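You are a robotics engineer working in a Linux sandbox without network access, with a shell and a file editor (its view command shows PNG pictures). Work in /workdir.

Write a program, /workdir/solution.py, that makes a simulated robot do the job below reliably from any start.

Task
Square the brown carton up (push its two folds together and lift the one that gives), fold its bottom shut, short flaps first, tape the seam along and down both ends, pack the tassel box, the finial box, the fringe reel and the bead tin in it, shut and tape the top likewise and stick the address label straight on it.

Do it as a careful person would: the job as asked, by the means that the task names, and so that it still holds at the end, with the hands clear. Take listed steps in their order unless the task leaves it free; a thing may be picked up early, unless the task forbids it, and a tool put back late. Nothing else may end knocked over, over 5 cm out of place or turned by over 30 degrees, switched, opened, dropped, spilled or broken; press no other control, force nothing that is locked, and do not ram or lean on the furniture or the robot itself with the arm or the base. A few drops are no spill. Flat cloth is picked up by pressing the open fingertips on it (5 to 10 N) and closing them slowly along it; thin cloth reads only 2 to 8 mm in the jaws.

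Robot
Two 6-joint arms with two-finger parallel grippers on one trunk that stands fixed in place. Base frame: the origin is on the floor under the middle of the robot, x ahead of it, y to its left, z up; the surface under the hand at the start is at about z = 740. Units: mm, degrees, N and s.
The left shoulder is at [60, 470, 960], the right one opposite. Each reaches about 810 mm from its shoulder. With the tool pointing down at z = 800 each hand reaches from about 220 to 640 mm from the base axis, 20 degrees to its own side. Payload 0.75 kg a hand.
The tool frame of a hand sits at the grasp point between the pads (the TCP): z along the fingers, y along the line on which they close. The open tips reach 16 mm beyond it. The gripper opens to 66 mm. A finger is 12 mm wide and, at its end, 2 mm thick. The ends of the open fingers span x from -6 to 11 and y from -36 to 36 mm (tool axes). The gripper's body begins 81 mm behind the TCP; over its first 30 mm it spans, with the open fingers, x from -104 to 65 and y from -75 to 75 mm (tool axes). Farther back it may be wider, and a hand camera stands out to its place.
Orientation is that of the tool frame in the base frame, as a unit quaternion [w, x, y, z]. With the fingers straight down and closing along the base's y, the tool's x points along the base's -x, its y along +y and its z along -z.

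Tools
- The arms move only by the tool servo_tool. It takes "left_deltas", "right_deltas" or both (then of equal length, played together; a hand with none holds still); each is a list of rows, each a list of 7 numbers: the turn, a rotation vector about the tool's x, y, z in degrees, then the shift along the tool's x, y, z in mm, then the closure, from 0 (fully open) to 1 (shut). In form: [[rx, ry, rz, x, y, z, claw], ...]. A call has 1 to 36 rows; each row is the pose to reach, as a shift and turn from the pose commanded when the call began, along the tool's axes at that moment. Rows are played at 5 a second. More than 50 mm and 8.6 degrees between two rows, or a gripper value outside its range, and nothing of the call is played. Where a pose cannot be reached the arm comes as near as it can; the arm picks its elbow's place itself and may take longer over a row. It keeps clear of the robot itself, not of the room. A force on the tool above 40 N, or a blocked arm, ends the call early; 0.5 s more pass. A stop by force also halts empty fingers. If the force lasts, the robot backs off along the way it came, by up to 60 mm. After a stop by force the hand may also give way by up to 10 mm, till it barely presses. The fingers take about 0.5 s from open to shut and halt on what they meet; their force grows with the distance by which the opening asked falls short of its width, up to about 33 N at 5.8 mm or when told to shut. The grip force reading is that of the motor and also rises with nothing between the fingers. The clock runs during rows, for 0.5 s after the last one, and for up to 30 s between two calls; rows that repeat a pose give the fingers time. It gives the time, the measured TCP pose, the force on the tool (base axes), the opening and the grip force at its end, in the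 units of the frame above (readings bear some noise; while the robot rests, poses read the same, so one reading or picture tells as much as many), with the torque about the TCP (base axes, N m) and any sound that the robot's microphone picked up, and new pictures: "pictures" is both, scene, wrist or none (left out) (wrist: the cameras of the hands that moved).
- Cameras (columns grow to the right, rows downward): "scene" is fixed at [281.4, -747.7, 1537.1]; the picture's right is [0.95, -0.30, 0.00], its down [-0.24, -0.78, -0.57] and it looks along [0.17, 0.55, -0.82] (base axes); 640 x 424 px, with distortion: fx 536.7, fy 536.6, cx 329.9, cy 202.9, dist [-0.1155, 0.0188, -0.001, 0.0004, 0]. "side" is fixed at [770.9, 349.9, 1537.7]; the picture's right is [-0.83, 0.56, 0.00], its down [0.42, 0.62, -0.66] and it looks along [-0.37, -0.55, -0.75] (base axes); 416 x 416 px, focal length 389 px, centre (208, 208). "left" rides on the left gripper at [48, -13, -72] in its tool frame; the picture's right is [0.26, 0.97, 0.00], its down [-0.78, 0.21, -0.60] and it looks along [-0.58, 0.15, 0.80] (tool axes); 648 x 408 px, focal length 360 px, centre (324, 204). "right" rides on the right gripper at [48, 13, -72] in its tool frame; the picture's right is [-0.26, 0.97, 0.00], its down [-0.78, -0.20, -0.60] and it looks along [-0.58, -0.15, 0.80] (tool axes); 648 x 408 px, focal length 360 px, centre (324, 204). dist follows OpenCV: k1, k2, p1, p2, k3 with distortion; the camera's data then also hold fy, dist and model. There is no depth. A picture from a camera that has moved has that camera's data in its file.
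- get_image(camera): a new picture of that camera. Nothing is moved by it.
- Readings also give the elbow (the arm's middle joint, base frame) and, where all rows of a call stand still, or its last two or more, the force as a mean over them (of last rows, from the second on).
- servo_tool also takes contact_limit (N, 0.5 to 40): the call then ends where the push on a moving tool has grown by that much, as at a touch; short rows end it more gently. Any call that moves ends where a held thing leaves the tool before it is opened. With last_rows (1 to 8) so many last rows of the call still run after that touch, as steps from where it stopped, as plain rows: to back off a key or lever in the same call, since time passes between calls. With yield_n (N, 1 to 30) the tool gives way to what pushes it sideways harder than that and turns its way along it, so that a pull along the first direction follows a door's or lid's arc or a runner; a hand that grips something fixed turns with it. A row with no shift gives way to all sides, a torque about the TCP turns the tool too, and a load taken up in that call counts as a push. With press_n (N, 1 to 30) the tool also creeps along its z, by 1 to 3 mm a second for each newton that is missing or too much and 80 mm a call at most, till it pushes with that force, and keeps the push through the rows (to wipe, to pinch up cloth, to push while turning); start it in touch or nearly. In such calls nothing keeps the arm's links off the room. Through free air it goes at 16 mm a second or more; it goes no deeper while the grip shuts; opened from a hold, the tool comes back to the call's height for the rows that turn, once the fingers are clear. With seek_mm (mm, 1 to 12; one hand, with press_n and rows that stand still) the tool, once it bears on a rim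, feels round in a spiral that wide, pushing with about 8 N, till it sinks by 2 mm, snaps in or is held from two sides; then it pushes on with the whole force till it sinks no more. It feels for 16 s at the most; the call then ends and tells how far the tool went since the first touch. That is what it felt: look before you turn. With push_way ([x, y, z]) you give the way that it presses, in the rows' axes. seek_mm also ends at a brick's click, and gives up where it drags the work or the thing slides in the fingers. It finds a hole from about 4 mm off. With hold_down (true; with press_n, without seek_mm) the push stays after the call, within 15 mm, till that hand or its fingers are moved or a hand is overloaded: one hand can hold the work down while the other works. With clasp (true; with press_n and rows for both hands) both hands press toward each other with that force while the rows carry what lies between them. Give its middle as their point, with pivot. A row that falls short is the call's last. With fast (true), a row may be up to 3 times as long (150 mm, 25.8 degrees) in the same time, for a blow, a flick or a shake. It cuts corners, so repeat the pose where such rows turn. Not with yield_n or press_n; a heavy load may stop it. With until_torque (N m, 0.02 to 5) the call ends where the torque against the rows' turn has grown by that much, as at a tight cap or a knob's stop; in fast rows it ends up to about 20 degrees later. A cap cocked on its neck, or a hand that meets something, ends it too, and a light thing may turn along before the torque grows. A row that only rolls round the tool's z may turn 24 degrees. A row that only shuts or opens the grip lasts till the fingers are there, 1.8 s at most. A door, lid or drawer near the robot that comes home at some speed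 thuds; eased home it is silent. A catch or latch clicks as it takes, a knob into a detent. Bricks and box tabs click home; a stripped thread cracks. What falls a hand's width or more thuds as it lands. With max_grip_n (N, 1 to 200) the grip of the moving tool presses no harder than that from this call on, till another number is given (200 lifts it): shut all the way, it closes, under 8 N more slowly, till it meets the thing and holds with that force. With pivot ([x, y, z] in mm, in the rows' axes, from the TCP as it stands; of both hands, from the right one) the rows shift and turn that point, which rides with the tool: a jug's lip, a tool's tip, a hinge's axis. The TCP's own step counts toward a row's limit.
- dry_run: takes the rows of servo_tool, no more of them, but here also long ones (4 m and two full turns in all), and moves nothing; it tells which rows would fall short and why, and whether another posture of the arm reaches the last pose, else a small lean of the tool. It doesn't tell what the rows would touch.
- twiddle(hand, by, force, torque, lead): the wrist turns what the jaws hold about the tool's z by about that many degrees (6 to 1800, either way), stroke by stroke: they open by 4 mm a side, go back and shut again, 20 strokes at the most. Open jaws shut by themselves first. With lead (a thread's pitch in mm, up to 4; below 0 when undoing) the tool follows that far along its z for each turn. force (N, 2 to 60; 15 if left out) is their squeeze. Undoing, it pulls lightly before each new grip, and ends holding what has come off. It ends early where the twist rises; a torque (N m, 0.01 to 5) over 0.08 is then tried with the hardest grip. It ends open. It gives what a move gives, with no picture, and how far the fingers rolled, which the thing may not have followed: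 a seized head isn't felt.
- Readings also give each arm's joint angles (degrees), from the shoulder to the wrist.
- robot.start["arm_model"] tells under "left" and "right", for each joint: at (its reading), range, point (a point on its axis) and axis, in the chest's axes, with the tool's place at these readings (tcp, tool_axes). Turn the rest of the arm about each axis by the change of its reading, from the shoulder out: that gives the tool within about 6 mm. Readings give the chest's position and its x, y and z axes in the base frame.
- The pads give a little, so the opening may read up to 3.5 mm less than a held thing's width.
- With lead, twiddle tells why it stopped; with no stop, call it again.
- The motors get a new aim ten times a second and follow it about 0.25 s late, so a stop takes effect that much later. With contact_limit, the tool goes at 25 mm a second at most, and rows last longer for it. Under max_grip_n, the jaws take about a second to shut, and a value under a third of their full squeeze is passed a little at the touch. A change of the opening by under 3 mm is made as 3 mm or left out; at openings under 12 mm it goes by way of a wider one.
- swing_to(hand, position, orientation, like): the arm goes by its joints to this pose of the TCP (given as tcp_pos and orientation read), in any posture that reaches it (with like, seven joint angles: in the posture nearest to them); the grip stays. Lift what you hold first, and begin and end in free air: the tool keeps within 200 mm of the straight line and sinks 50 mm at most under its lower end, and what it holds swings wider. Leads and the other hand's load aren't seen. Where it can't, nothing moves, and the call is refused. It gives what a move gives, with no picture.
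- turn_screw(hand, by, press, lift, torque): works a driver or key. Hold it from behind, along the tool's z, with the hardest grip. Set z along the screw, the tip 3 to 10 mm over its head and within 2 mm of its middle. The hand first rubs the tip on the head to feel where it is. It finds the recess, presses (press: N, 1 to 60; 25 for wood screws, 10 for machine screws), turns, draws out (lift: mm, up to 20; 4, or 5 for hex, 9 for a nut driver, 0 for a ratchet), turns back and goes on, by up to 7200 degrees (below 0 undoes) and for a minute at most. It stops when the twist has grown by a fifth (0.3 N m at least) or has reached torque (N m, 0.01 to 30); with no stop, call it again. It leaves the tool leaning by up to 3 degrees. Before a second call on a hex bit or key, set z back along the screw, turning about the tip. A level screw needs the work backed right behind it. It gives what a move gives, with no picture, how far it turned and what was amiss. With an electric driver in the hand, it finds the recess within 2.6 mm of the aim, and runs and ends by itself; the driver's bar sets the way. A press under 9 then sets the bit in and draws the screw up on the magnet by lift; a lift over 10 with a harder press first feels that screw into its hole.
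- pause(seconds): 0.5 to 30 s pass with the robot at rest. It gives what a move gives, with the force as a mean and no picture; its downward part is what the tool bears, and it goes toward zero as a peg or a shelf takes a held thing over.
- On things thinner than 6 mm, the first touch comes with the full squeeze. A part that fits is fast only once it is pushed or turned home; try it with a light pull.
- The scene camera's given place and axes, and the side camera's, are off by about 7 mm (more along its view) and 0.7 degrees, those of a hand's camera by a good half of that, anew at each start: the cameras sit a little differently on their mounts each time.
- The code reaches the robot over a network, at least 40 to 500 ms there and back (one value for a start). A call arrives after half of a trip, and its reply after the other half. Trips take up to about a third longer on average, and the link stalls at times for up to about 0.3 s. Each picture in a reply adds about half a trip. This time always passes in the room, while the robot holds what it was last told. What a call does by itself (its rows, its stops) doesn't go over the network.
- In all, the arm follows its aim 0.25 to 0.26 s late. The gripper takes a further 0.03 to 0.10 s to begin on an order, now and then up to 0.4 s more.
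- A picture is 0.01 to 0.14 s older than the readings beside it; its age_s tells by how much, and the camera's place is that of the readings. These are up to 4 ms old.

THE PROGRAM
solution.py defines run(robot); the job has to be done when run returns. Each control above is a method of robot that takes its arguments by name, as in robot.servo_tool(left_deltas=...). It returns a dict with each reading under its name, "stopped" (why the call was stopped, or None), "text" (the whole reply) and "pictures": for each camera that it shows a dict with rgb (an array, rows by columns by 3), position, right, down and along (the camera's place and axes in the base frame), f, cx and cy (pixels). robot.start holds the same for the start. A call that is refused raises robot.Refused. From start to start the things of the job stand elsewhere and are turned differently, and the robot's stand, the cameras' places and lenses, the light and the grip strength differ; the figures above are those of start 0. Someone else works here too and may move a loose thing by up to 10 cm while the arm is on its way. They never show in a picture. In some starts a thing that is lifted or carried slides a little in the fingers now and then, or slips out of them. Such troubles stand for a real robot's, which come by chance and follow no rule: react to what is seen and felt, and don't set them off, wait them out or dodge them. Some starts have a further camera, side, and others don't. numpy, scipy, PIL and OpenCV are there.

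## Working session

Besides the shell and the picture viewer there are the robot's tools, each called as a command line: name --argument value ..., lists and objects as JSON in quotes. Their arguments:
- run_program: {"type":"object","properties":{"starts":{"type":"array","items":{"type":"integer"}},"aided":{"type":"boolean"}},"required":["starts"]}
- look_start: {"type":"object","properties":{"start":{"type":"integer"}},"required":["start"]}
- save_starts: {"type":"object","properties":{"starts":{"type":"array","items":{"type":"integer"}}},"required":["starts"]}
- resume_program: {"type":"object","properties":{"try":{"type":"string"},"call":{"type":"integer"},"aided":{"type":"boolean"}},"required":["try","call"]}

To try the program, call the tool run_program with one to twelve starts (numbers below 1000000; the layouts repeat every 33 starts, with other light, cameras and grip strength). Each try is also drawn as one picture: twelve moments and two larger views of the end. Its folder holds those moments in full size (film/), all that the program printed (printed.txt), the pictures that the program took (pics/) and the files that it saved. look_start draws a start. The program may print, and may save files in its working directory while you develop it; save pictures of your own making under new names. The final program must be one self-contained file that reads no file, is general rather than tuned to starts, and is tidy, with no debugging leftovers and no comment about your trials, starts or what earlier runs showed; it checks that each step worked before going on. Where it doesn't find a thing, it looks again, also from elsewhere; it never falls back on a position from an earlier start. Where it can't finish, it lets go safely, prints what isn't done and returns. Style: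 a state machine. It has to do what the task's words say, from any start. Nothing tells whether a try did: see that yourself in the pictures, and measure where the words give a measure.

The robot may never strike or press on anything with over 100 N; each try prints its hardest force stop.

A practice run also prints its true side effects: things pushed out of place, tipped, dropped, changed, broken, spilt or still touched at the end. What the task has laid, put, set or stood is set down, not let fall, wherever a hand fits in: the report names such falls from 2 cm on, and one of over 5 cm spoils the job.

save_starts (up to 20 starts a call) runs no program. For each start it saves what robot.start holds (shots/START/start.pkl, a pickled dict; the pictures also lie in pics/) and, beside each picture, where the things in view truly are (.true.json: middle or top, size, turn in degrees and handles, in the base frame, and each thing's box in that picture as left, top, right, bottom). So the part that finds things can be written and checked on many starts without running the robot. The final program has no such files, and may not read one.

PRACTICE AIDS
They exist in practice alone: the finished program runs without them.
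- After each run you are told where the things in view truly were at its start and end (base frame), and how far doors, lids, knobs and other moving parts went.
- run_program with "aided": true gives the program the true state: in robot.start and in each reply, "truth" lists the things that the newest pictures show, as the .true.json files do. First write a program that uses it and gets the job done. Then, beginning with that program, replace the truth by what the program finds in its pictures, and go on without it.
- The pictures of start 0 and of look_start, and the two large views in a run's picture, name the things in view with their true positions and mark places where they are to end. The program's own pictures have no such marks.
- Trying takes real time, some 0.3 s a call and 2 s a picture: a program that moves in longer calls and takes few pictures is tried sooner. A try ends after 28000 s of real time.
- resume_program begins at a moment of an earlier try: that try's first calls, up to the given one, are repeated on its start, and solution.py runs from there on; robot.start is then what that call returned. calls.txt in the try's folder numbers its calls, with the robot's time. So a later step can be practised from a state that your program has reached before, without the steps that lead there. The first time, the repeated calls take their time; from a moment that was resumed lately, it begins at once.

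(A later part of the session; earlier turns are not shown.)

```bash
cd /workdir; cat src/40_carton.py
```

```text
# ---------------------------------------------------------------- handling the carton
# The seam's frame: origin amid the upper opening at the long flaps' hinges, x along the seam, z up.

CLASP = 12.0  # N
CREASE = 9.0  # N at the fingertips that fold a long flap
CRADLE = 22.0  # degrees from the carton's length at which a hand meets a corner


def seam_of(stance):
    return Pose(stance[:3] + LONG_HINGE * UP, rot_z(stance[3]))


def raised(way, by):
    return Way(way.pose.shifted(by * UP), gap=way.gap)


def drag_carton(robot, place, stops):
    """Presses on the middle of the flat carton and draws it over the table, its place going by these stops (x, y)."""
    def way(stop, height, push=0.0):
        point = place(((LENGTH - FLAT_LENGTH) / 2, 0, height)) + vec(*(stop - place.p[:2]), 0)
        return Way(tip_at(point, aim(30, 0)), OPENING, -push * UP)

    arm, start = robot.right, place.p[:2]
    robot.travel(right=[way(start, 60), way(start, 10), way(stops[-1], 10)])
    robot.go(arm, way(start, 11), way(start, 9, 9), *(way(stop, 9, 9) for stop in stops), way(stops[-1], 14), speed=60)
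    robot.go(arm, way(stops[-1], 70))


def stop_way(place, out=0.0, height=0.0, down=0.0, push=0.0):
    """The left hand as a stop at the lying carton's left fold."""
    return Way(tip_at(place((LENGTH / 2 + 2 + out, 0, 3 + height)), aim(-85, 38, -90)), 0, -down * UP - push * place.R[:, 0])


def fold_point(angle, inset, up):
    """A point by the lying carton's right fold, with the wall at an angle."""
    c, s = cos_sin(angle)
    return vec(inset - LENGTH / 2 - WIDTH * c, 0, WIDTH * s + up - 2)


def start_folds(robot, place, wall, force):
    """Pushes the folds together and lifts the right one, till the creases have given.

    Only a push that goes through the creases opens them, so the left fingertip
    stands on the table and the right fingers are rocked as they push.
    """
    def fold(angle, inset=0.0, lean=0.0, push=0.0, up=0.0):
        return Way(place @ tip_at(fold_point(angle, inset - 4, up), aim(0, lean, 90)), 0, push * place.R[:, 0])

    right = robot.right
    rising = [fold(angle, np.interp(angle, (20, 80), (0, 12)), -5, np.interp(angle, (20, 30, 50), (force, 13, 5)), -4)
              for angle in range(22, 83, 5)]
    robot.travel(left=[stop_way(place, 20, 60), stop_way(place)], right=[fold(wall, -20, 5, up=60), fold(wall), *rising])
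    robot.move({"left": stop_way(place, 11, 16), "right": fold(wall, -20, 5, up=16), "speed": 90},
               {"left": stop_way(place, 6), "right": fold(wall, -18, 5)}, {"left": stop_way(place)},
               {"left": stop_way(place, down=12), "rows": 3}, {"right": fold(wall, 4, 6)},
               {"left": stop_way(place, 0, 0, 12, 0.85 * force), "right": fold(wall, 0, 6, force), "rows": 5}, speed=40)
    robot.go(right, fold(wall + 7, 0, 6, force), fold(wall + 11, 0, -11, force), fold(wall + 14, 0, 2, force), speed=30, spin=12)
    robot.move({"right": rising[0]}, {"left": stop_way(place, 0, 0, 12, 4), "right": rising[1]},
               *({"right": way} for way in rising[2:6]), speed=60)
    given = (right.aimed.p - right.pose.p) @ place.R[:, 0] < 15
    back = rising[6:] + rising[:4:-1] if given else rising[4::-1] + [fold(wall)]
    robot.go(right, *(Way(way.pose) for way in back), speed=100)
    robot.move({"left": stop_way(place, 8, 15), "right": Way(right.aimed.shifted(-50 * given * place.R[:, 0] - 10 * place.R[:, 0]))},
               {"left": stop_way(place, 30, 80), "right": Way(fold(wall, -20, up=150).pose)}, speed=100)


def square_carton(robot, place, wall):
    """Takes the right fold between the fingertips and lifts it well past upright, as the creases spring back."""
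    def fold(angle, inset, up, lean=25.0, push=0.0):
        axes = aim(0, lean, 90)
        return Way(place @ tip_at(fold_point(angle, inset, up) + 30 * np.sign(axes[2, 1]) * axes[:, 1], axes), 60, -push * UP)

    left, right = robot.left, robot.right
    lifting = [fold(angle, 12, -4) for angle in np.linspace(wall + 4, 92, 14)]
    over = [fold(92, 8, -10, 10, 10), *(fold(angle, 8, 3, 3, 10) for angle in (100, 108, 116, 124, 131))]
    robot.travel(left=[stop_way(place, 20, 60), stop_way(place)], right=[fold(wall, -20, 60), *lifting, *over])
    robot.move({"left": stop_way(place, 11, 16), "right": fold(wall, -20, 16), "speed": 90},
               {"left": stop_way(place, 8), "right": fold(wall, -16, -5)},
               {"left": stop_way(place, 2), "right": fold(wall, 0, -5)},
               {"left": stop_way(place, 2, 0, 6), "right": fold(wall, 10, -5)}, speed=40)
    robot.go(right, *lifting[:2], speed=40)
    robot.go(right, *lifting[2:], over[0], speed=90)
    robot.go(left, stop_way(place, 8, 8), stop_way(place, 60, 30), stop_way(place, 100, 150))
    robot.go(right, *over[1:], speed=70)
    robot.go(right, *(over[-1].pose.shifted(place.R @ step) for step in ((-5, 0, 0), (-70, 0, 50), (-110, 0, 100))), speed=80)


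def carry_carton(robot, start, end, height, way, styles, force, wide=25.0):
    """Takes the carton between both hands from one stance to the other; each hand holds in the style that suits it."""
    def worth(arm, style):
        track = arm.best_track([way(arm, carton, 0, *style) for carton in (first, *between[::2], last)])
        free = min(robot.clearance(arm, q, leave_out=("carton",)) for q in track)
        measures = vec(arm.track_room(track), 0.7 * free, np.abs(track[:, 4]).min() - 5)
        return min(*measures, 15) + np.minimum(measures, 40).sum() / 100

    def both(carton, push=0.0, out=0.0, **pace):
        poses = {name: way(arm, carton, out, *chosen[name]) for name, arm in robot.arms.items()}
        across = unit(poses["right"]((0, 0, TIP)) - poses["left"]((0, 0, TIP)))
        return {"left": Way(poses["left"], OPENING, push * across), "right": Way(poses["right"], OPENING, -push * across), **pace}

    first, last = pose_of(start), pose_of(end)
    count = int(np.max(np.abs(end - start) / (14, 14, np.inf, 5.5, 5.5))) + 2
    between = [pose_of(vec(x, y, height, yaw, roll)) for x, y, _, yaw, roll in np.linspace(start, end, count)]
    chosen = {name: max(styles, key=lambda style: worth(arm, style)) for name, arm in robot.arms.items()}
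    carrying = [both(carton, force) for carton in between]
    robot.travel(**{name: [leg[name] for leg in (both(first, out=wide), *carrying, both(last))] for name in HANDS})
    robot.move(both(first, speed=40), both(first, force, rows=3), both(between[0], force, speed=80), *carrying[1:],
               both(last.shifted(min(height - end[2], 15) * UP), force, speed=100), both(last, force, speed=30),
               both(last, rows=3), both(last, out=25, speed=50))


def turn_carton(robot, start, end, twists, spot, wide=25.0):
    """Clasps the carton at a spot (y, z) of its end walls, lifts it and turns it about its length.

    Only fingers that are nearly square to the wall bear on their rubber; the twists are about the carton's x.
    """
    def way(arm, carton, out, roll, twist):
        point = (-arm.side * (LENGTH / 2 + CARD + 1 + out), *spot)
        downward = (carton.R @ rot_x(twist))[2, 2]
        return carton @ tip_at(point, rot_x(twist) @ aim(90 - 90 * arm.side, 90 - 12 * downward, roll))

    carry_carton(robot, start, end, 925, way, list(product((0, 180), twists)), CLASP, wide)


def slide_carton(robot, start, end):
    """Cradles two opposite corners of the standing carton between open fingers and slides it over the table."""
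    def way(arm, carton, out, pitch, roll):
        hand = Pose(carton.p + 28 * UP, rot_z(carton.yaw + 90 + 90 * arm.side))
        c, s = cos_sin(CRADLE)
        corner = vec(LENGTH / 2 + CARD, -WIDTH / 2 - CARD, 0)
        point = corner + OPENING / 2 * vec(-s, c, 0) + (out + 6 * cos_sin(pitch)[1]) * heading(-CRADLE)
        return hand @ tip_at(point, aim(180 - CRADLE, 90 - pitch, roll))

    carry_carton(robot, start, end, start[2], way, list(product((15, 24, 32, 38), (0, 180))), 3)


def flap_way(seam, inward, angle, radius, axes, off, gap, push=0.0, along=0.0):
    """Fingertips on the outside of the flap that folds towards the azimuth `inward` of the seam's frame."""
    n = heading(inward)
    hinge = -n * LENGTH / 2 + (SHORT_HINGE - LONG_HINGE) * UP if inward % 180 == 0 else -n * WIDTH / 2
    c, s = cos_sin(angle)
    outward = s * UP - c * n
    point = hinge + radius * (s * n + c * UP) + (CARD + off) * outward + vec(along, 0, 0)
    return Way(seam @ tip_at(point, axes), gap=gap, push=-push * seam.R @ outward)


def fold_short_flaps(robot, seam, limp):
    """Bends both short flaps right down inside, so that they spring back to about level; tells whether they gave.

    A limp carton would shear away between slippery fingers, so these then start square to the flaps, on their rubber.
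    """
    def both(angle, off=None, push=1.0):
        lean = np.interp(angle, (0, 45, 90, 168), (78 if limp else 35, 35, 30, 1))
        off = np.interp(angle, (60, 168), (3, 6)) if off is None else off
        push *= np.interp(angle, (0, 25), (0, 4))
        return {"left": flap_way(seam, 180, angle, 50, aim(180, lean), off, 20, push),
                "right": flap_way(seam, 0, angle, 50, aim(0, lean, 180), off, 20, push)}

    above = {name: raised(way, 75) for name, way in both(0, 35).items()}
    down = [both(angle) for angle in (*range(0, 166, 15), 168)]
    robot.travel(**{name: [above[name], *(leg[name] for leg in down)] for name in HANDS})
    robot.move(both(0, 20))
    robot.move(*down, speed=50, spin=20)
    bent = all(arm.lag[2] < 12 for arm in robot.arms.values())
    robot.move(*(both(angle, push=0) for angle in range(150, 44, -15)),
               {name: raised(way, 70) for name, way in both(45).items()}, speed=90)
    return bent


def long_way(seam, name, angle, radius=62, push=0.0, off=4.0):
    """The left hand works on the far long flap, the right hand on the near one, where it makes room at last."""
    if name == "left":
        return flap_way(seam, 90, angle, radius, aim(152, 50), off, 0, push, 45)
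    return flap_way(seam, -90, angle, radius, aim(-50, 55), off, 0, push, np.interp(angle, (50, 90), (45, -5)))


def hold_way(seam, height, gap, push=0.0, across=0.0):
    """The left fingertips astride the seam, on both long flaps."""
    return Way(seam @ tip_at((50, across, height + 7), aim(180, 40)), gap=gap, push=-push * UP)


def fold_long_flaps(robot, seam, rests):
    """Each hand folds a long flap from its angle of rest, while the other one backs the carton up at the wall across.

    Then the left hand alone holds both flaps down.
    """
    def both(name, angle, off=4.0):
        other = HANDS[name == "left"]
        push = CREASE * np.clip((angle - rests[name]) / 20, 0, 1)
        return {name: long_way(seam, name, angle, 62, push, off), other: long_way(seam, other, 0, -8, push * cos_sin(angle)[0], off)}

    def fold(name):
        robot.move(*(both(name, angle) for angle in (0, 10, 20, 35, 50, 65, 78, 90)), speed=40)
        if robot.arms[name].lag[2] > 12:
            raise Trouble("a long flap does not fold")

    left = robot.left
    above = {name: long_way(seam, name, 0, 125, off=25) for name in HANDS}
    work = [both(name, angle) for name in HANDS for angle in (0, 45, 90)]
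    robot.travel(left=[above["left"], *(leg["left"] for leg in work), hold_way(seam, 0, 34)],
                 right=[above["right"], *(leg["right"] for leg in work)])
    robot.move(both("left", 0, 15), speed=120)
    fold("left")
    robot.move({"left": long_way(seam, "left", 70, push=4)}, {"left": long_way(seam, "left", 45)},
               {"left": long_way(seam, "left", 15, 50, off=12), "right": long_way(seam, "right", 0, 0, off=15)},
               both("right", 0, 15), speed=90)
    fold("right")
    robot.go(left, long_way(seam, "left", 0, 0, off=15), long_way(seam, "left", 0, 85, off=15), hold_way(seam, 75, OPENING, 0, -12), speed=110)
    robot.go(left, hold_way(seam, 45, OPENING, 0, -10), hold_way(seam, 20, 50, 5, -3), hold_way(seam, 0, 34, 10), speed=50)
    right = long_way(seam, "right", 90)
    robot.move({"left": hold_way(seam, 0, 34, 22), "right": right, "rows": 4},
               {"right": Way(right.pose.shifted(seam.R @ vec(-60, 50, 100)))})
```

```bash
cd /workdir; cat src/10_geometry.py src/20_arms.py
```

```text
import re
from collections import Counter
from itertools import product

import cv2
import numpy as np
from numpy.lib.stride_tricks import sliding_window_view
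from scipy.ndimage import map_coordinates
from scipy.optimize import least_squares
from scipy.spatial.transform import Rotation

# ---------------------------------------------------------------- geometry

TABLE = 740.0
HANDS = ("left", "right")
UP = np.array([0.0, 0.0, 1.0])


def vec(*values):
    return np.array(values, float)


def unit(v):
    return np.asarray(v, float) / np.linalg.norm(v)


def wrap(angle, period=360.0):
    return (angle + period / 2) % period - period / 2


def cos_sin(angle):
    return np.cos(np.radians(angle)), np.sin(np.radians(angle))


def heading(angle):
    return vec(*cos_sin(angle), 0)


def azimuth(v):
    return np.degrees(np.arctan2(v[1], v[0]))


def rot_x(angle):
    c, s = cos_sin(angle)
    return np.array([[1, 0, 0], [0, c, -s], [0, s, c]])


def rot_y(angle):
    c, s = cos_sin(angle)
    return np.array([[c, 0, s], [0, 1, 0], [-s, 0, c]])


def rot_z(angle):
    c, s = cos_sin(angle)
    return np.array([[c, -s, 0], [s, c, 0], [0, 0, 1]])


def turn(rotvec):
    return cv2.Rodrigues(np.radians(np.asarray(rotvec, float)))[0]


def rotvec_of(matrix):
    return np.degrees(Rotation.from_matrix(matrix).as_rotvec())


def from_quaternion(q):
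    return Rotation.from_quat([q[1], q[2], q[3], q[0]]).as_matrix()


def to_quaternion(matrix):
    x, y, z, w = Rotation.from_matrix(matrix).as_quat()
    return [float(w), float(x), float(y), float(z)]


def axes_zy(z, y):
    """Axes with the given z, and y as near to the given one as it can be."""
    z = unit(z)
    y = unit(np.asarray(y, float) - z * np.dot(y, z))
    return np.column_stack([np.cross(y, z), y, z])


def aim(towards, lean, roll=0.0):
    """Tool axes: fingers down, leaning towards an azimuth, then rolled."""
    return rot_z(towards) @ rot_y(180 - lean) @ rot_z(roll)


class Pose:
    """A place and axes; poses chain with @ and map points by being called."""

    def __init__(self, p, R=None):
        self.p = np.array(p, float)
        self.R = np.eye(3) if R is None else R

    def __matmul__(self, other):
        return Pose(self.p + self.R @ other.p, self.R @ other.R)

    def __call__(self, points):
        return np.asarray(points, float) @ self.R.T + self.p

    def inverse(self):
        return Pose(-self.R.T @ self.p, self.R.T)

    def shifted(self, by):
        return Pose(self.p + by, self.R)

    def blend(self, other, t, about=(0, 0, 0)):
        """Part of the way to another pose; the point `about` goes straight."""
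        axes = self.R @ turn(t * rotvec_of(self.R.T @ other.R))
        return Pose((1 - t) * self(about) + t * other(about) - axes @ about, axes)

    def apart(self, other):
        return np.linalg.norm(other.p - self.p), np.linalg.norm(rotvec_of(self.R.T @ other.R))

    @property
    def yaw(self):
        return azimuth(self.R[:, 0])


def block(middle, size):
    return vec(*middle) + np.array(list(product((-0.5, 0.5), repeat=3))) * size


def drum(middle, size):
    return vec(*middle) + np.array([(*cos_sin(a), z) for a in range(0, 360, 15) for z in (-1, 1)]) * size / 2


class Solid:
    """Blocks along a pose's axes, one round each of the parts (sets of points in that pose's frame)."""

    def __init__(self, pose, *parts):
        low, high = np.array([(part.min(0), part.max(0)) for part in parts]).swapaxes(0, 1)
        self.pose, self.middles, self.halves = pose, (high + low) / 2, (high - low) / 2

    def distance(self, points):
        """How far points lie outside; below 0 inside."""
        over = np.abs(((points - self.pose.p) @ self.pose.R)[:, None] - self.middles) - self.halves
        return (np.linalg.norm(np.maximum(over, 0), axis=2) + np.minimum(over.max(2), 0)).min(1)


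class Trouble(Exception):
    """A step did not work."""


class GiveUp(Exception):
    """A step has not worked after several tries."""
# ---------------------------------------------------------------- arms

UPPER_ARM = vec(60, 0, 300)
FOREARM = 300.0
HAND_LENGTH = 199.7
TIP = 16.0
OPENING = 66.0
JOINT_LOW = vec(-175, -104, 11.3, -175, -105, -175)
JOINT_HIGH = vec(175, 70, 178, 175, 126, 175)
STRAIGHT = 10.0  # degrees of wrist bend, under which its two rolls cannot be told apart
GIVE = vec(0.67, 0.162, 0.165, 0.9, 0.62, 2.6)  # degrees that a joint yields to one N m
DRAG = vec(0.22, 0.55, 0.40, 0.11, 0.07, 0.27)  # degrees that it trails by its friction
HAND_BALLS = np.array([(0, 0, -180, 42), (0, 0, -140, 42), (-45, 0, -108, 36), (-78, 0, -108, 36), (44, 0, -84, 34),
                       *((0, y, -96, 26) for y in (-58, -20, 20, 58))])  # x, y, z, radius
FINGER_BALLS = np.array([(0, 1, 10, 7), (0, 4, -10, 10), (0, 7, -35, 15), (0, 10, -62, 19)])
MARGIN = 30.0  # kept from everything on the way through free air


class Way:
    """A waypoint of one hand; what is left out stays, except the push, which ends."""

    def __init__(self, pose=None, gap=None, push=(0, 0, 0)):
        self.pose, self.gap, self.push = pose, gap, vec(*push)


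def tip_at(point, axes):
    """The TCP pose that has the fingertips at a point."""
    return Pose(vec(*point) - TIP * axes[:, 2], axes)


def finely(poses):
    """A path of poses, in steps short enough to follow the wrist by."""
    steps = poses[:1]
    for start, end in zip(poses, poses[1:]):
        count = int(np.max(np.divide(start.apart(end), (40, 8)))) + 1
        steps += [start.blend(end, (i + 1) / count) for i in range(count)]
    return steps


class Arm:
    """One arm: its kinematics, the errors of its readings and what it was last told."""

    def __init__(self, name):
        self.name = name
        self.side = 1 if name == "right" else -1
        self.shoulder = vec(60, -470 * self.side, 960)
        self.errors = np.zeros(15)  # joint zeros, base shift, camera shift, camera turn
        self.read = self.sent = self.goal = None
        self.gap = self.gap_goal = OPENING
        self.force = np.zeros(3)
        self.push = np.zeros(3)
        self.trail = np.zeros(6)
        self.empty()

    def empty(self):
        self.load = (0.0, np.zeros(3))  # weight in N and its place in the tool's axes
        self.point = vec(0, 0, TIP)  # where the hand, or what it holds, pushes
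        self.carried = np.zeros((0, 4))  # balls round what it holds

    def chain(self, q):
        """Joint axes, points on them and the TCP pose of the ideal arm."""
        s = self.side
        base = rot_z(s * q[0])
        elbow = self.shoulder + base @ rot_y(q[1]) @ UPPER_ARM
        fore = base @ rot_y(q[1] + q[2])
        wrist = elbow + FOREARM * fore[:, 2]
        rolled = fore @ rot_z(s * q[3])
        tool = rolled @ rot_y(q[4]) @ rot_z(s * q[5])
        axes = np.array([s * UP, base[:, 1], base[:, 1], s * fore[:, 2], rolled[:, 1], s * tool[:, 2]])
        points = np.array([self.shoulder, self.shoulder, elbow, wrist, wrist, wrist])
        return axes, points, Pose(wrist + HAND_LENGTH * tool[:, 2], tool)

    def forward(self, q):
        return self.chain(q)[2]

    def inverse(self, pose, near=None):
        """Joint angles of the ideal arm; beyond its reach, those of the stretched arm."""
        s = self.side
        w = pose.p - HAND_LENGTH * pose.R[:, 2] - self.shoulder
        upper = np.linalg.norm(UPPER_ARM)
        kink = np.degrees(np.arctan2(UPPER_ARM[0], UPPER_ARM[2]))
        c = (w @ w - upper ** 2 - FOREARM ** 2) / (2 * upper * FOREARM)
        bend = np.arccos(np.clip(c, -1, 1))
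        lift = np.arctan2(np.hypot(w[0], w[1]), w[2])
        lift -= np.arctan2(FOREARM * np.sin(bend), upper + FOREARM * np.cos(bend))
        yaw, q2, q3 = azimuth(w), np.degrees(lift) - kink, np.degrees(bend) + kink
        m = (rot_z(yaw) @ rot_y(q2 + q3)).T @ pose.R
        q4, q6 = azimuth(m[:, 2]), azimuth((-m[2, 0], m[2, 1]))
        q5 = np.degrees(np.arccos(np.clip(m[2, 2], -1, 1)))
        both = [vec(s * yaw, q2, q3, s * q4, q5, s * q6),
                vec(s * yaw, q2, q3, s * wrap(q4 + 180), -q5, s * wrap(q6 + 180))]
        if near is None:
            return min(both, key=lambda q: abs(q[3]))
        for q in both:
            q[[3, 5]] = near[[3, 5]] + wrap(q[[3, 5]] - near[[3, 5]])
        return min(both, key=lambda q: np.abs(q - near).sum())

    def true_pose(self, q, errors=None):
        errors = self.errors if errors is None else errors
        return self.forward(q + errors[:6]).shifted(errors[6:9])

    def joints_for(self, pose, near=None):
        """The joint readings at which the tool truly has this pose."""
        zeros = self.errors[:6]
        return self.inverse(pose.shifted(-self.errors[6:9]), None if near is None else near + zeros) - zeros

    def room(self, q):
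        """Degrees left to the nearest joint limit; not over 0 if the arm is stretched out."""
        return min((q + self.errors[:6] - JOINT_LOW).min(), (q - JOINT_LOW).min(), (JOINT_HIGH - q).min())

    def postures(self, poses):
        """For each way of holding the wrist, the joint angles along a path of poses."""
        plain = self.joints_for(poses[0])
        flipped = plain * vec(1, 1, 1, 1, -1, 1) + vec(0, 0, 0, 180, 0, 180)
        flipped[[3, 5]] = wrap(flipped[[3, 5]])
        tracks = []
        for q in (plain, flipped):
            track = []
            for pose in poses:
                q = self.joints_for(pose, q)
                track.append(q)
            tracks.append(np.array(track))
        return tracks

    def track_room(self, track):
        """Degrees left to the limits along a track; a wrist that rolls fast counts as a limit."""
        jerk = np.abs(np.diff(track[:, 3], prepend=track[0, 3])).max()
        return min(min(self.room(q) for q in track), 60 - jerk)

    def best_track(self, poses):
        """The roomier posture; of two with room enough, the nearer."""
        return max(self.postures(poses), key=lambda t: min(self.track_room(t), 20) - np.abs(t[0] - self.goal).max() / 100)

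    def hover(self, q, height):
        """Joint angles that have the fingertips higher up, with the wrist held as it is."""
        def miss(bends):
            tip = self.true_pose(np.r_[q[0], bends, q[3:]])((0, 0, TIP)) - target
            return [tip[2], tip @ heading(self.side * q[0]) / 2, (bends[1] - q[2]) / 10]

        if height <= 0:
            return q
        target = self.true_pose(q)((0, 0, TIP)) + height * UP
        return np.r_[q[0], least_squares(miss, q[1:3], bounds=((-100, min(25, q[2] - 1)), (90, 180))).x, q[3:]]

    def balls(self, q):
        """Middles and radii of balls that cover the forearm, the hand and what it holds."""
        _, points, tool = self.chain(q + self.errors[:6])
        finger = FINGER_BALLS + vec(0, self.gap_goal / 2, 0, 0)
        hand = np.vstack([HAND_BALLS, finger, finger * vec(1, -1, 1, 1), self.carried])
        middles = np.vstack([np.linspace(points[2], points[3], 7), tool(hand[:, :3])]) + self.errors[6:9]
        return middles, np.r_[np.full(7, 38), hand[:, 3]]

    @property
    def pose(self):
        return self.true_pose(self.read)

    @property
    def aimed(self):
        return self.true_pose(self.goal)

    @property
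    def lag(self):
        """How far the point at which the hand pushes lies from where it was sent."""
        return self.pose(self.point) - self.aimed(self.point)

    def command_for(self, q, trail, push):
        """The pose to ask for, so that the soft joints come to q and press with the push."""
        axes, points, tool = self.chain(q)
        shoulder, elbow, wrist = points[1:4]
        loads = [(1, -7.85 * UP, shoulder + 0.65 * (elbow - shoulder)),
                 (2, -3.14 * UP, elbow + 0.35 * (wrist - elbow)),
                 (3, -3.92 * UP, elbow + 0.85 * (wrist - elbow)),
                 (4, -1.08 * UP, wrist + 45 * tool.R[:, 2]),
                 (5, -5.40 * UP, wrist + tool.R @ vec(-12, 0, 105)),
                 (5, -self.load[0] * UP, tool(self.load[1])),
                 (5, -push, tool(self.point))]
        torque = np.zeros(6)
        for last, force, place in loads:
            torque[:last + 1] += np.sum(np.cross(place - points, force) * axes, axis=1)[:last + 1] / 1000
        return self.forward(q - GIVE * torque + DRAG * trail)


class Robot:
    """Moves the hands along true poses in the base frame."""

    def __init__(self, link):
        self.link = link
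        self.arms = {name: Arm(name) for name in HANDS}
        self.left, self.right = self.arms["left"], self.arms["right"]
        self.heard = []
        self.things = {"table": Solid(Pose(TABLE * UP), block((500, 0, -100), (4000, 4000, 200))),
                       "platform": Solid(Pose(TABLE * UP), block((0, 0, 43), (372, 1400, 100))),
                       "leaflet": Solid(Pose((610, -230, TABLE), rot_y(38)), block((100, 0, 150), (200, 500, 300)))}
        self.note(link.start)
        for arm in self.arms.values():
            arm.goal = arm.read

    def other(self, arm):
        return self.right if arm is self.left else self.left

    def note(self, reply):
        for name, arm in self.arms.items():
            if name + "_tcp_pos" in reply:
                pose = Pose(reply[name + "_tcp_pos"], from_quaternion(reply[name + "_orientation"]))
                joints = np.delete(vec(*reply[name + "_joint angles"]), 2)
                arm.read, arm.read_pose = joints, pose
                arm.gap, arm.force = reply[name + "_finger_gap"], vec(*reply[name + "_ft_force"])
        self.heard += re.findall(r"\w+", " ".join(re.findall(r"heard: (.*)", reply["text"])))
        return reply

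    def swing(self, arm, q):
        """Goes by the joints through free air; also settles what the commanded pose is."""
        pose = arm.command_for(q, np.zeros(6), np.zeros(3))
        try:
            reply = self.link.swing_to(hand=arm.name, position=pose.p.tolist(), orientation=to_quaternion(pose.R),
                                       like=np.insert(q, 2, 0).tolist())
        except self.link.Refused as why:
            raise Trouble(f"the {arm.name} arm cannot swing: {why}")
        self.note(reply)
        arm.sent, arm.goal, arm.trail, arm.push = pose, q, np.zeros(6), np.zeros(3)
        if reply["stopped"]:
            self.halted()
            raise Trouble(reply["stopped"])

    def halted(self):
        """A stop leaves both hands commanded to where they are."""
        for arm in self.arms.values():
            arm.sent, arm.goal, arm.push = arm.read_pose, arm.read, np.zeros(3)

    def plan(self, legs, speed, spin):
        """Rows of (joints, gap, push) for each hand that the legs name."""
        arms = [arm for arm in self.arms.values() if any(arm.name in leg for leg in legs)]
        now = {arm.name: (arm.goal, arm.gap_goal, arm.push) for arm in arms}
        rows = []
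        for leg in legs:
            count, ends = leg.get("rows", 1), {}
            for arm in arms:
                q, gap, push = now[arm.name]
                way = leg.get(arm.name, Way(push=push))
                start = arm.true_pose(q)
                target = start if way.pose is None else way.pose
                by_joints = not isinstance(target, Pose)
                if by_joints:
                    track = [arm.true_pose(q + t * (target - q)) for t in np.linspace(0, 1, 9)]
                    shift, angle = 8 * np.max([a.apart(b) for a, b in zip(track, track[1:])], axis=0)
                else:
                    shift, angle = start.apart(target)
                count = max(count, 5 * shift / leg.get("speed", speed), 5 * angle / leg.get("spin", spin))
                ends[arm.name] = (start, target, by_joints, gap if way.gap is None else way.gap, way.push)
            count = int(np.ceil(count - 1e-6))
            begin = dict(now)
            for t in np.arange(1, count + 1) / count:
                for arm in arms:
                    start, target, by_joints, gap, push = ends[arm.name]
                    q0, gap0, push0 = begin[arm.name]
                    if by_joints:
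                        q = q0 + t * (target - q0)
                    else:
                        q = arm.joints_for(start.blend(target, t, arm.point), now[arm.name][0])
                    if (q < JOINT_LOW - 4).any() or (q > JOINT_HIGH + 2).any():
                        raise Trouble(f"the {arm.name} arm cannot reach {np.round(arm.true_pose(q).p)}")
                    now[arm.name] = (q, gap0 + t * (gap - gap0), push0 + t * (push - push0))
                rows.append(dict(now))
        return arms, rows

    def commands(self, arms, rows):
        """The poses and gaps to ask for, in steps that one row of the servo can take."""
        steps, before = [], {arm.name: (arm.sent, arm.gap_goal) for arm in arms}
        for row in rows:
            after = {}
            for arm in arms:
                q, gap, push = row[arm.name]
                arm.trail = np.clip(arm.trail + (q - arm.goal) / (0.5 * DRAG), -1, 1)
                arm.goal, arm.gap_goal, arm.push = q, gap, push
                after[arm.name] = (arm.command_for(q, arm.trail, push), gap)
            shift, angle = np.max([before[name][0].apart(after[name][0]) for name in after], axis=0)
            count = int(max(shift / 48, angle / 8.3)) + 1
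            steps += [{name: (before[name][0].blend(pose, (i + 1) / count), gap) for name, (pose, gap) in after.items()}
                      for i in range(count)]
            before = after
        return steps

    def move(self, *legs, speed=200.0, spin=37.0, may_stop=False, **options):
        """Plays legs of the form {hand: Way}; a Way holds a pose or joint angles."""
        arms, rows = self.plan(legs, speed, spin)
        steps = self.commands(arms, rows)
        for first in range(0, len(steps), 36):
            deltas = {}
            for arm in arms:
                origin = arm.sent.inverse()
                deltas[arm.name + "_deltas"] = lines = []
                for arm.sent, gap in (step[arm.name] for step in steps[first:first + 36]):
                    delta = origin @ arm.sent
                    lines.append([*rotvec_of(delta.R).tolist(), *delta.p.tolist(),
                                  float(np.clip(1 - gap / OPENING, 0, 1))])
            reply = self.note(self.link.servo_tool(**deltas, **options))
            if reply["stopped"]:
                self.halted()
                for arm in arms:
                    arm.gap_goal = OPENING * (1 - deltas[arm.name + "_deltas"][-1][-1])
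                if not may_stop:
                    raise Trouble(reply["stopped"])
                break
        return reply

    def clearance(self, arm, q, other_q=None, leave_out=()):
        """The least gap from an arm to the things in the room and to the other arm, if its joints are given."""
        middles, radii = arm.balls(q)
        gaps = [solid.distance(middles) for name, solid in self.things.items() if name not in leave_out]
        if other_q is not None:
            theirs, their_radii = self.other(arm).balls(other_q)
            gaps.append((np.linalg.norm(middles[:, None] - theirs, axis=2) - their_radii).min(1))
        return (np.min(gaps, axis=0) - radii).min()

    def shortfall(self, routes):
        """By how much routes that are played together come too near to anything, except about their ends."""
        tracks = {name: np.vstack([np.linspace(a, b, 8 + 24 * (i == 2)) for i, (a, b) in enumerate(zip(route, route[1:]))])
                  for name, route in routes.items()}
        worst = 0.0
        for name, track in tracks.items():
            arm, other = self.arms[name], HANDS[name == "left"]
            others = tracks.get(other, [self.arms[other].goal] * len(track))
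            gaps = vec(*(self.clearance(arm, q, other_q) for q, other_q in zip(track, others)))
            places = np.array([arm.forward(q).p for q in track])
            needed = [np.interp(np.linalg.norm(places - places[end], axis=1), (130, 230), (min(gaps[end] - 5, MARGIN), MARGIN))
                      for end in (0, -1)]
            worst = max(worst, (np.minimum(*needed) - gaps).max())
        return worst

    def route(self, arm, end):
        """Joint angles on a way up, across and down that is no higher than need be."""
        routes = []
        for level in (TABLE, 830, 900, 980, 1060, 1140, 1220):
            rise, fall = (level - arm.true_pose(q)((0, 0, TIP))[2] for q in (arm.goal, end))
            route = [arm.goal, arm.hover(arm.goal, rise / 2), arm.hover(arm.goal, rise),
                     arm.hover(end, fall), arm.hover(end, fall / 2), end]
            routes.append((self.shortfall({arm.name: route}), route))
            if routes[-1][0] == 0:
                break
        return min(routes, key=lambda pair: pair[0])[1]

    def travel(self, **paths):
        """Takes each hand through free air to the start of its path, in a posture that suits the whole path."""
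        self.reach({name: Way(self.arms[name].best_track(finely([way.pose for way in path]))[0], path[0].gap)
                    for name, path in paths.items()})

    def reach(self, leg):
        """Goes to joint angles; the servo cannot pass a straight wrist, so that bit is swung."""
        routes = {name: self.route(self.arms[name], way.pose) for name, way in leg.items()}
        if len(routes) > 1 and self.shortfall(routes) > 5:
            for name in sorted(routes, key=lambda name: self.shortfall({name: routes[name]})):
                self.reach({name: leg[name]})
            return
        if self.shortfall(routes) > MARGIN - 5:
            raise Trouble(f"no free way for the {' and '.join(routes)} hand")
        legs = [{name: Way(route[i], leg[name].gap if i > 2 else None) for name, route in routes.items()
                 if i == 5 or (route[i] != route[i - 1]).any()} for i in range(1, 6)]
        before, beyond = {}, {}
        for name, (_, _, start, end, _, _) in routes.items():
            if start[4] * end[4] < 0 or min(abs(start[4]), abs(end[4])) < STRAIGHT - 1:
                span = end[4] - start[4] or 1e-3
                first, last = np.clip(sorted((bend - start[4]) / span for bend in (-STRAIGHT, STRAIGHT)), 0, 1)
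                beyond[name] = start + last * (end - start)
                before[name] = Way(start + first * (end - start), leg[name].gap)
        if beyond:
            self.move(*filter(None, legs[:2]), {**legs[2], **before})
            for name, q in beyond.items():
                self.swing(self.arms[name], q)
            legs = legs[2:]
        self.move(*filter(None, legs))

    def go(self, arm, *ways, **options):
        return self.move(*({arm.name: way if isinstance(way, Way) else Way(way)} for way in ways), **options)

    def set_gap(self, arm, gap, rows=3, **options):
        return self.move({arm.name: Way(gap=gap, push=arm.push)}, {"rows": rows}, **options)
```

```bash
cd /workdir; cat dev/dev.py; cat src/39_scene.py src/35_things.py
```

```text
# ---------------------------------------------------------------- dev wrapper (not part of the final program)
import pickle, glob, sys, traceback, builtins, time as _time
np.set_printoptions(precision=1,suppress=True,linewidth=200)
LOG=open('log.txt','a',buffering=1); REC=open('moves.pkl','ab',buffering=0)
def print(*a): builtins.print(f'[{SPY.n}]',*a,file=LOG)
TN={'label':'address label','carton':'brown carton','tape gun':'red tape gun',**{g:g for g in GOODS}}
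STACK=[]; CFG=dict(fallback=False,stop=None,peek=True)
class Spy:
    def __init__(s,r): s.r=r; s.start=r.start; s.Refused=r.Refused; s.n=s.moved=0; s.t=0; s.truth={}; s.when={}; s.see(r.start)
    def see(s,r):
        s.t=r.get('time',s.t)
        if r.get('pictures'):
            T={t['name']:t for t in r.get('truth',[])}; I=T.get('brown carton inside')
            if I and 'brown carton' not in T:
                x,y,z=I['top']; h=heading(I['yaw']+90)
                for z0,k,zf,tilt in ((828.5,45,742,0),(748,86.75,792,90),(921,-86.75,876,90)):
                    if abs(z-z0)<2.6: T['brown carton']=dict(centre=[x+k*h[0],y+k*h[1],zf],yaw=I['yaw'],tilt=tilt)
            for n,t in T.items(): s.truth[n]=t; s.when[n]=s.n
    def __getattr__(s,k):
        def f(**kw):
            s.n+=1
            try: r=getattr(s.r,k)(**kw)
            except s.Refused as e: print('   REFUSED',k,str(e)[:200]); raise
            s.see(r); s.last=r
            if k!='get_image': s.moved=s.n
            ex=[l for l in r['text'].split('\n') if not l.startswith(('time','left_','right_','chest','right joints','left joints','stops so far','taken'))]
            if ex: print('   !',STACK[-1:],[e[:150] for e in ex])
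            return r
        return f
    def fresh(s): return {n:t for n,t in s.truth.items() if s.when.get(n,1e9)>=s.moved}
def keyed(fn):
    f=globals()[fn]
    def g(*a):
        l=f(*a); l.key=(fn,*a); return l
    globals()[fn]=g
keyed('lying_look'); keyed('standing_look')
for _n,_l in LOOKS.items(): _l.key=('LOOKS',_n)
def look_of(k): return LOOKS[k[1]] if k[0]=='LOOKS' else globals()[k[0]](*k[1:])
class Pk(pickle.Pickler):
    def persistent_id(s,o):
        if isinstance(o,Look): return ('look',o.key)
        if isinstance(o,Spy): return ('spy',)
        if isinstance(o,Shot): return ('none',)
        if isinstance(o,type) and globals().get(o.__name__) is o and o.__module__==Pose.__module__: return ('cls',o.__name__)
class Unpk(pickle.Unpickler):
    def persistent_load(s,k): return look_of(k[1]) if k[0]=='look' else SPY if k[0]=='spy' else None if k[0]=='none' else globals()[k[1]]
def true_carton(T):
    "(kind, x, y, yaw, wall, upper flaps by name)"
    F=T.get('brown carton')
    if not F: return None
    now={''.join(w[0] for w in n[13:].replace(' flap','').split()):t['now'] for n,t in T.items() if 'now' in t and n.startswith('brown')}
    wall=now.get('lw',now.get('rw',90)); yaw=wrap(F['yaw']+180-90)+90
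    if F['tilt']<20: return 'lying',*F['centre'][:2],yaw,wall,now
    if abs(F['tilt']-90)>15: return 'tilted',*F['centre'][:2],yaw,wall,now
    end='bottom' if F['centre'][2]>835 else 'top'; c,s=cos_sin(wall)
    p=on_table(*F['centre'][:2],yaw)((-c*85,(s*85+1.75)*(1 if end=='top' else -1),0))
    return end,*p[:2].round(1).tolist(),yaw,wall,now
def say_carton(T):
    c=true_carton(T)
    return '? '+str(T.get('brown carton left wall',{}).get('now')) if not c else f'{c[0]} {c[1]:.0f} {c[2]:.0f} {c[3]:.0f} z{T["brown carton"]["centre"][2]:.0f} t{T["brown carton"]["tilt"]} '+' '.join(f'{k}={v:.0f}' for k,v in sorted(c[5].items()) if k not in('bw','rw'))
def true_thing(name,T):
    if name=='carton':
        c=true_carton(T)
        if not c or c[0]=='tilted': return None
        if c[0]=='lying': t=Thing(lying_look(c[4],1),*c[1:4]); return t
        e=c[0][0]; f=[c[5].get(k+e,45) for k in 'flbr']; t=Thing(standing_look(c[0],(f[1]+f[3])/2,(f[0]+f[2])/2),*c[1:4]); return t
    u=T.get(TN[name])
    return u and Thing(LOOKS[name],*u['centre'][:2],wrap(u['yaw']+90*(name=='label')) if len(LOOKS[name].yaws)>1 else 0)
def off_truth(name,thing,T):
    u=true_thing(name,T)
    if not u or not thing: return u,None
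    d=thing.values[:3]-u.values[:3]-(T.get('gauge') or {}).get('d',0); d[2]=wrap(d[2],180 if 'box' in name else 360)
    return u,d
_snap=snap
def snap(robot,arm):
    shot=_snap(robot,arm); shot.n=SPY.n; o=robot.other(arm); p=dict(SPY.last['pictures'][arm.name]); p.pop('rgb')
    pickle.dump(('shot',SPY.n,arm.name,arm.read,arm.errors.copy(),p,o.balls(o.read),SPY.fresh()),REC); return shot
_see=Scene.see
def see(s,name,shots,looks=None):
    exp=s[name].values.copy() if name in s.things else None; t0=_time.process_time()
    pickle.dump(('see',SPY.n,name,[h.n for h in shots],[l.key for l in looks or [LOOKS[name]]],exp,{n:(t.look.key,t.values.copy()) for n,t in s.things.items() if n!=name}),REC)
    ok=_see(s,name,shots,looks); T=SPY.fresh(); u,d=off_truth(name,s[name] if ok else None,T)
    print(f'   see {name}',s[name].values if ok else 'NOT FOUND','off',d,f'cpu{_time.process_time()-t0:.1f}',say_carton(T) if name=='carton' else '')
    if u and (d is None or np.abs(d).max()>9 or len(u.values)!=len(s[name].values)):
        print('   VISION FAIL',name,u.values)
        if CFG['fallback']: s.note(name,u); return True
    return ok
Scene.see=see
_calibrate=calibrate
def calibrate(shots,arms):
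    t0=_time.process_time(); seen=_calibrate(shots,arms)
    print(f'   calibrated cpu{_time.process_time()-t0:.0f}',{n:off_truth(n,t,SPY.truth)[1] for n,t in seen.items()}); pickle.dump({**{TN[n]:dict(centre=list(t.values[:2]),yaw=t.values[2]-{'carton':180,'label':90}.get(n,0)) for n,t in seen.items()},**SPY.truth},open('truth0.pkl','wb'))
    if 'brown carton' in SPY.truth: SPY.truth['gauge']=dict(d=off_truth('carton',seen['carton'],SPY.truth)[1])
    return seen
_move=Robot.move
def move(s,*legs,**kw):
    n0=SPY.n
    try: return _move(s,*legs,**kw)
    finally: pickle.dump(('move',SPY.n,tuple(STACK),sys._getframe(1).f_lineno,{h:dict(tip=a.pose((0,0,TIP)),goal=a.goal,lag=a.pose(a.point)-a.aimed(a.point),turn=rotvec_of(a.pose.R@a.aimed.R.T),F=a.force,push=a.push,gap=a.gap,q=a.read) for h,a in s.arms.items()}),REC)
Robot.move=move
def peek(tag):
    if CFG['peek']:
        for c in ('scene','side'):
            if c in SPY.start.get('pictures',{}) or CFG.get('side'): SPY.get_image(camera=c)
        print(f'   after {tag}:',say_carton(SPY.fresh()))
def traced(owner,fn,look=False):
    f=getattr(owner,fn) if owner else globals()[fn]
    def g(*a,**k):
        STACK.append(fn)
        try: return f(*a,**k)
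        finally:
            STACK.pop()
            if look: peek(fn)
    setattr(owner,fn,g) if owner else globals().__setitem__(fn,g)
for _f in 'drag_carton start_folds square_carton turn_carton slide_carton fold_short_flaps fold_long_flaps tape_seam stow take_label stick_label'.split(): traced(None,_f,True)
def with_shot(fn,opening):
    f=globals()[fn]
    def g(robot,*a):
        r=f(robot,*a)
        if CFG['peek']:
            if opening: robot.set_gap(robot.left,OPENING)
            snap(robot,robot.left); print('   extra shot after',fn)
        return r
    globals()[fn]=g
with_shot('stow',1); with_shot('take_label',0)
for _f in 'take_gun return_gun hover_over_gun look_from'.split(): traced(None,_f)
for _f in 'hover pick put'.split(): traced(Hold,_f)
class Stop(Exception): pass
def stated(name):
    f=getattr(Job,name)
    def g(s):
        print(f'== {name} {s.end} t={SPY.t:.0f}')
        if CFG['stop']==(name,s.end): raise Stop
        Pk(open(f'ck{SPY.n}.pkl','wb')).dump((s,name,SPY.n,SPY.truth,SPY.when)); builtins.print(SPY.n,SPY.t,name,file=open('ck.txt','a'))
        return f(s)
    g.__name__=name; setattr(Job,name,g)
_names=[n for n in Job.__dict__]
for _n in _names[_names.index('survey'):]:
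    if callable(getattr(Job,_n)) and not _n.startswith('_'): stated(_n)
def run(robot):
    global SPY
    SPY=Spy(robot)
    try:
        if robot.start.get('time',1)>0.5:
            C=[]
            for l in open('/workdir/dev/resume.txt'):
                r,n=l.split(); C+=[(abs(float(x.split()[1])-SPY.t),r,n) for x in open(f'/workdir/runs/{r}/ck.txt') if x.split()[0]==n]
            _,r,n=min(C); CFG['side']=bool(glob.glob(f'/workdir/runs/{r}/pics/*side.png'))
            job,name,SPY.n,SPY.truth,SPY.when=Unpk(open(f'/workdir/runs/{r}/ck{n}.pkl','rb')).load(); print('resumed',r,n)
            for k,v in Job(type('L',(),{'start':pickle.load(open('/workdir/shots/0/start.pkl','rb'))})).__dict__.items(): job.__dict__.setdefault(k,v)
            if 'experiment' in globals(): return experiment(job)
            if CFG.get('relook'): job.doubts=job.doubts or [job.scene['carton'].look]
            job.survey=getattr(job,CFG.get('state',name))
        else: job=Job(SPY)
        job.run()
        print(f'END t={SPY.t:.0f}',say_carton(SPY.truth))
    except Stop: print('STOPPED')
    except Exception: print('CRASH',traceback.format_exc()[-900:])
class Scene:
    """The things as they were last seen; the robot keeps clear of them."""

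    def __init__(self, robot):
        self.robot, self.things = robot, {}

    def __getitem__(self, name):
        return self.things[name]

    def note(self, name, thing):
        self.things[name] = thing
        self.robot.things[name] = Solid(thing.place, *map(thing.place.inverse(), thing.parts()))

    def forget(self, name):
        self.things.pop(name, None)
        self.robot.things.pop(name, None)

    def others(self, name):
        return [thing for other, thing in self.things.items() if other != name]

    def see(self, name, shots, looks=None):
        """Seeks a thing in these pictures, first where it should be; tells whether it is there."""
        expected = self[name].values[:3] if name in self.things else None
        thing = locate(shots, looks or [LOOKS[name]], self.others(name), expected)
        if thing:
            self.note(name, thing)
        return thing is not None

    def search(self, name, looks=None):
        """Looks down on where a thing was last seen, then on one spot of the table after another."""
        hands = HANDS[::-1] if name == "tape gun" else HANDS
        spots = [(hand, spot) for hand in hands for spot in LOOKOUTS[hand]]
        if name in self.things:
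            spots.insert(0, (hands[0], self[name].values[:2]))
        for hand, spot in spots:
            arm = self.robot.arms[hand]
            if len(arm.carried) == 0 and self.see(name, look_from(self.robot, **{hand: overview(self.robot, arm, spot)}), looks):
                return
        raise Trouble(f"the {name} is nowhere to be seen")

    def approach(self, name, go_near):
        """Gives a thing's place once a last look shows it where `go_near`, which gives the hand it used, has gone."""
        if name not in self.things:
            self.search(name)
        for _ in range(5):
            before = self[name].place
            if not self.see(name, [snap(self.robot, go_near(before))]):
                self.search(name)
            elif before.apart(self[name].place)[0] < 10 and abs(wrap(before.yaw - self[name].place.yaw, 180)) < 10:
                return self[name].place
        raise Trouble(f"the {name} does not keep still")
# ---------------------------------------------------------------- the things of the job
# The carton's frame: origin amid the walls, x to the left wall, y to the back wall, z to the top.
# Any other thing's frame: origin amid its foot, x along its length, z up.

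LENGTH, WIDTH, CARD, FLAP, SLOT = 240.0, 170.0, 3.5, 85.0, 3.0  # inside measures; the card's thickness
LONG_HINGE, SHORT_HINGE = 51.0, 47.0  # from the walls' middle
STANDING = {"bottom": 876.0, "top": 792.5}  # the height of the walls' middle with that end up
FLAT = 2.0  # degrees between the walls of the flat carton
FLAT_LENGTH = LENGTH + WIDTH
GOODS = {"tassel box": (90, 48, 30), "finial box": (75, 45, 35), "fringe reel": (54, 54, 38), "bead tin": (54, 54, 34)}
LABEL = (114.5, 76.5, 75.0)  # the third is its height on the feeder; its x runs from the free end onto the feeder


def carton_parts(carton, wall=90.0, top=(0, 0, 0, 0), bottom=(0, 0, 0, 0)):
    """Walls and flaps, going round from the front over the left; a flap's angle is 0 in line with its wall."""
    parts = []
    for i, way in enumerate((0, 180 - wall, 180, -wall)):
        length, depth, hinge = (WIDTH, LENGTH, SHORT_HINGE) if i % 2 else (LENGTH, WIDTH, LONG_HINGE)
        inward = heading((180 - wall, 180, -wall, 0)[i])
        side = carton @ Pose(-depth / 2 * inward, rot_z(way)) @ Pose((0, -CARD / 2, 0))
        parts.append(side(block((0, 0, 0), (length, CARD, 2 * hinge))))
        for sign, angle in ((1, top[i]), (-1, bottom[i])):
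            flap = side @ Pose((0, 0, sign * hinge), rot_x(-sign * angle))
            parts.append(flap(block((0, 0, sign * FLAP / 2), (length - 2 * SLOT, CARD, FLAP))))
    return parts


def pose_of(stance):
    """A stance is x, y, z, yaw and the roll about the carton's length."""
    return Pose(stance[:3], rot_z(stance[3]) @ rot_x(stance[4]))


def lying_stance(x, y, yaw, wall):
    """That of the carton whose front wall lies on the table, with its middle at x, y."""
    c, s = cos_sin(wall)
    return vec(*on_table(x, y, yaw)((-c * WIDTH / 2, 0, CARD + s * WIDTH / 2)), yaw, 90)


def lying_look(wall, spread):
    def shape(x, y, yaw, wall):
        return carton_parts(pose_of(lying_stance(x, y, yaw, wall)), wall)

    c, s = cos_sin(wall)
    marks = [block((-c * WIDTH / 2, 0, 5), (LENGTH + c * WIDTH, 268, 10 + s * WIDTH))]
    return Look(shape, marks, "tan", range(45, 136, 3), [(wall, spread)])


def standing_look(end, short, far, near=None):
    """The carton with that end up and its flaps there at about these angles; the long ones are alike unless both are given."""
    def shape(x, y, yaw, wall, *flaps):
        return carton_parts(Pose((x, y, STANDING[end]), rot_z(yaw)), wall, flaps, [90 * (end == "top")] * 4)

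    marks = [block((0, 0, STANDING[end] - TABLE), (LENGTH, WIDTH, 1))]
    return Look(shape, marks, "tan", range(70, 161, 6), [(90, 6), (far, 8), (short, 4), (far if near is None else near, 8), (short, 4)])


def good_look(name, tint):
    length, width, height = size = GOODS[name]
    part = (block if length > width else drum)((0, 0, height / 2), size)
    if tint == "white":
        part = drum((0, 0, height), (length - 2, width - 2, 0.1))
    return Look(rigid(part), [part], tint, range(0, 180, 10 if length > width else 180))


GUN_HANDLE = np.vstack([block((-91.3, -17, 29), size) for size in ((122.5, 22, 26), (122.5, 16, 32))])
GUN_PARTS = (drum((35.5, 10.5, 29), (108, 108, 49)), GUN_HANDLE, drum((140.5, -49.5, 29), (23.5, 23.5, 52)),
             block((-10, -4, 2), (76, 62, 4)), block((102, -22, 27), (70, 56, 54)))
LABEL_SHEET = block((0, 0, 0), (*LABEL[:2], 0.1))
FEEDER_PARTS = (LABEL_SHEET + LABEL[2] * UP, block((26, 0, LABEL[2] / 2), (118, 120, LABEL[2] - 1)))
LOOKS = {"carton": lying_look(FLAT, 0.3),
         "label": Look(rigid(*FEEDER_PARTS), FEEDER_PARTS[:1], "white", range(-85, 91, 5), ground="not white", loose=1),
         "tape gun": Look(rigid(*GUN_PARTS), [drum((35.5, 10.5, 29), (72, 72, 50)), GUN_HANDLE], "red", range(-90, 91, 5), loose=2),
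         "tassel box": good_look("tassel box", "purple"), "fringe reel": good_look("fringe reel", "tan"),
         "finial box": good_look("finial box", "pale"), "bead tin": good_look("bead tin", "white")}
```

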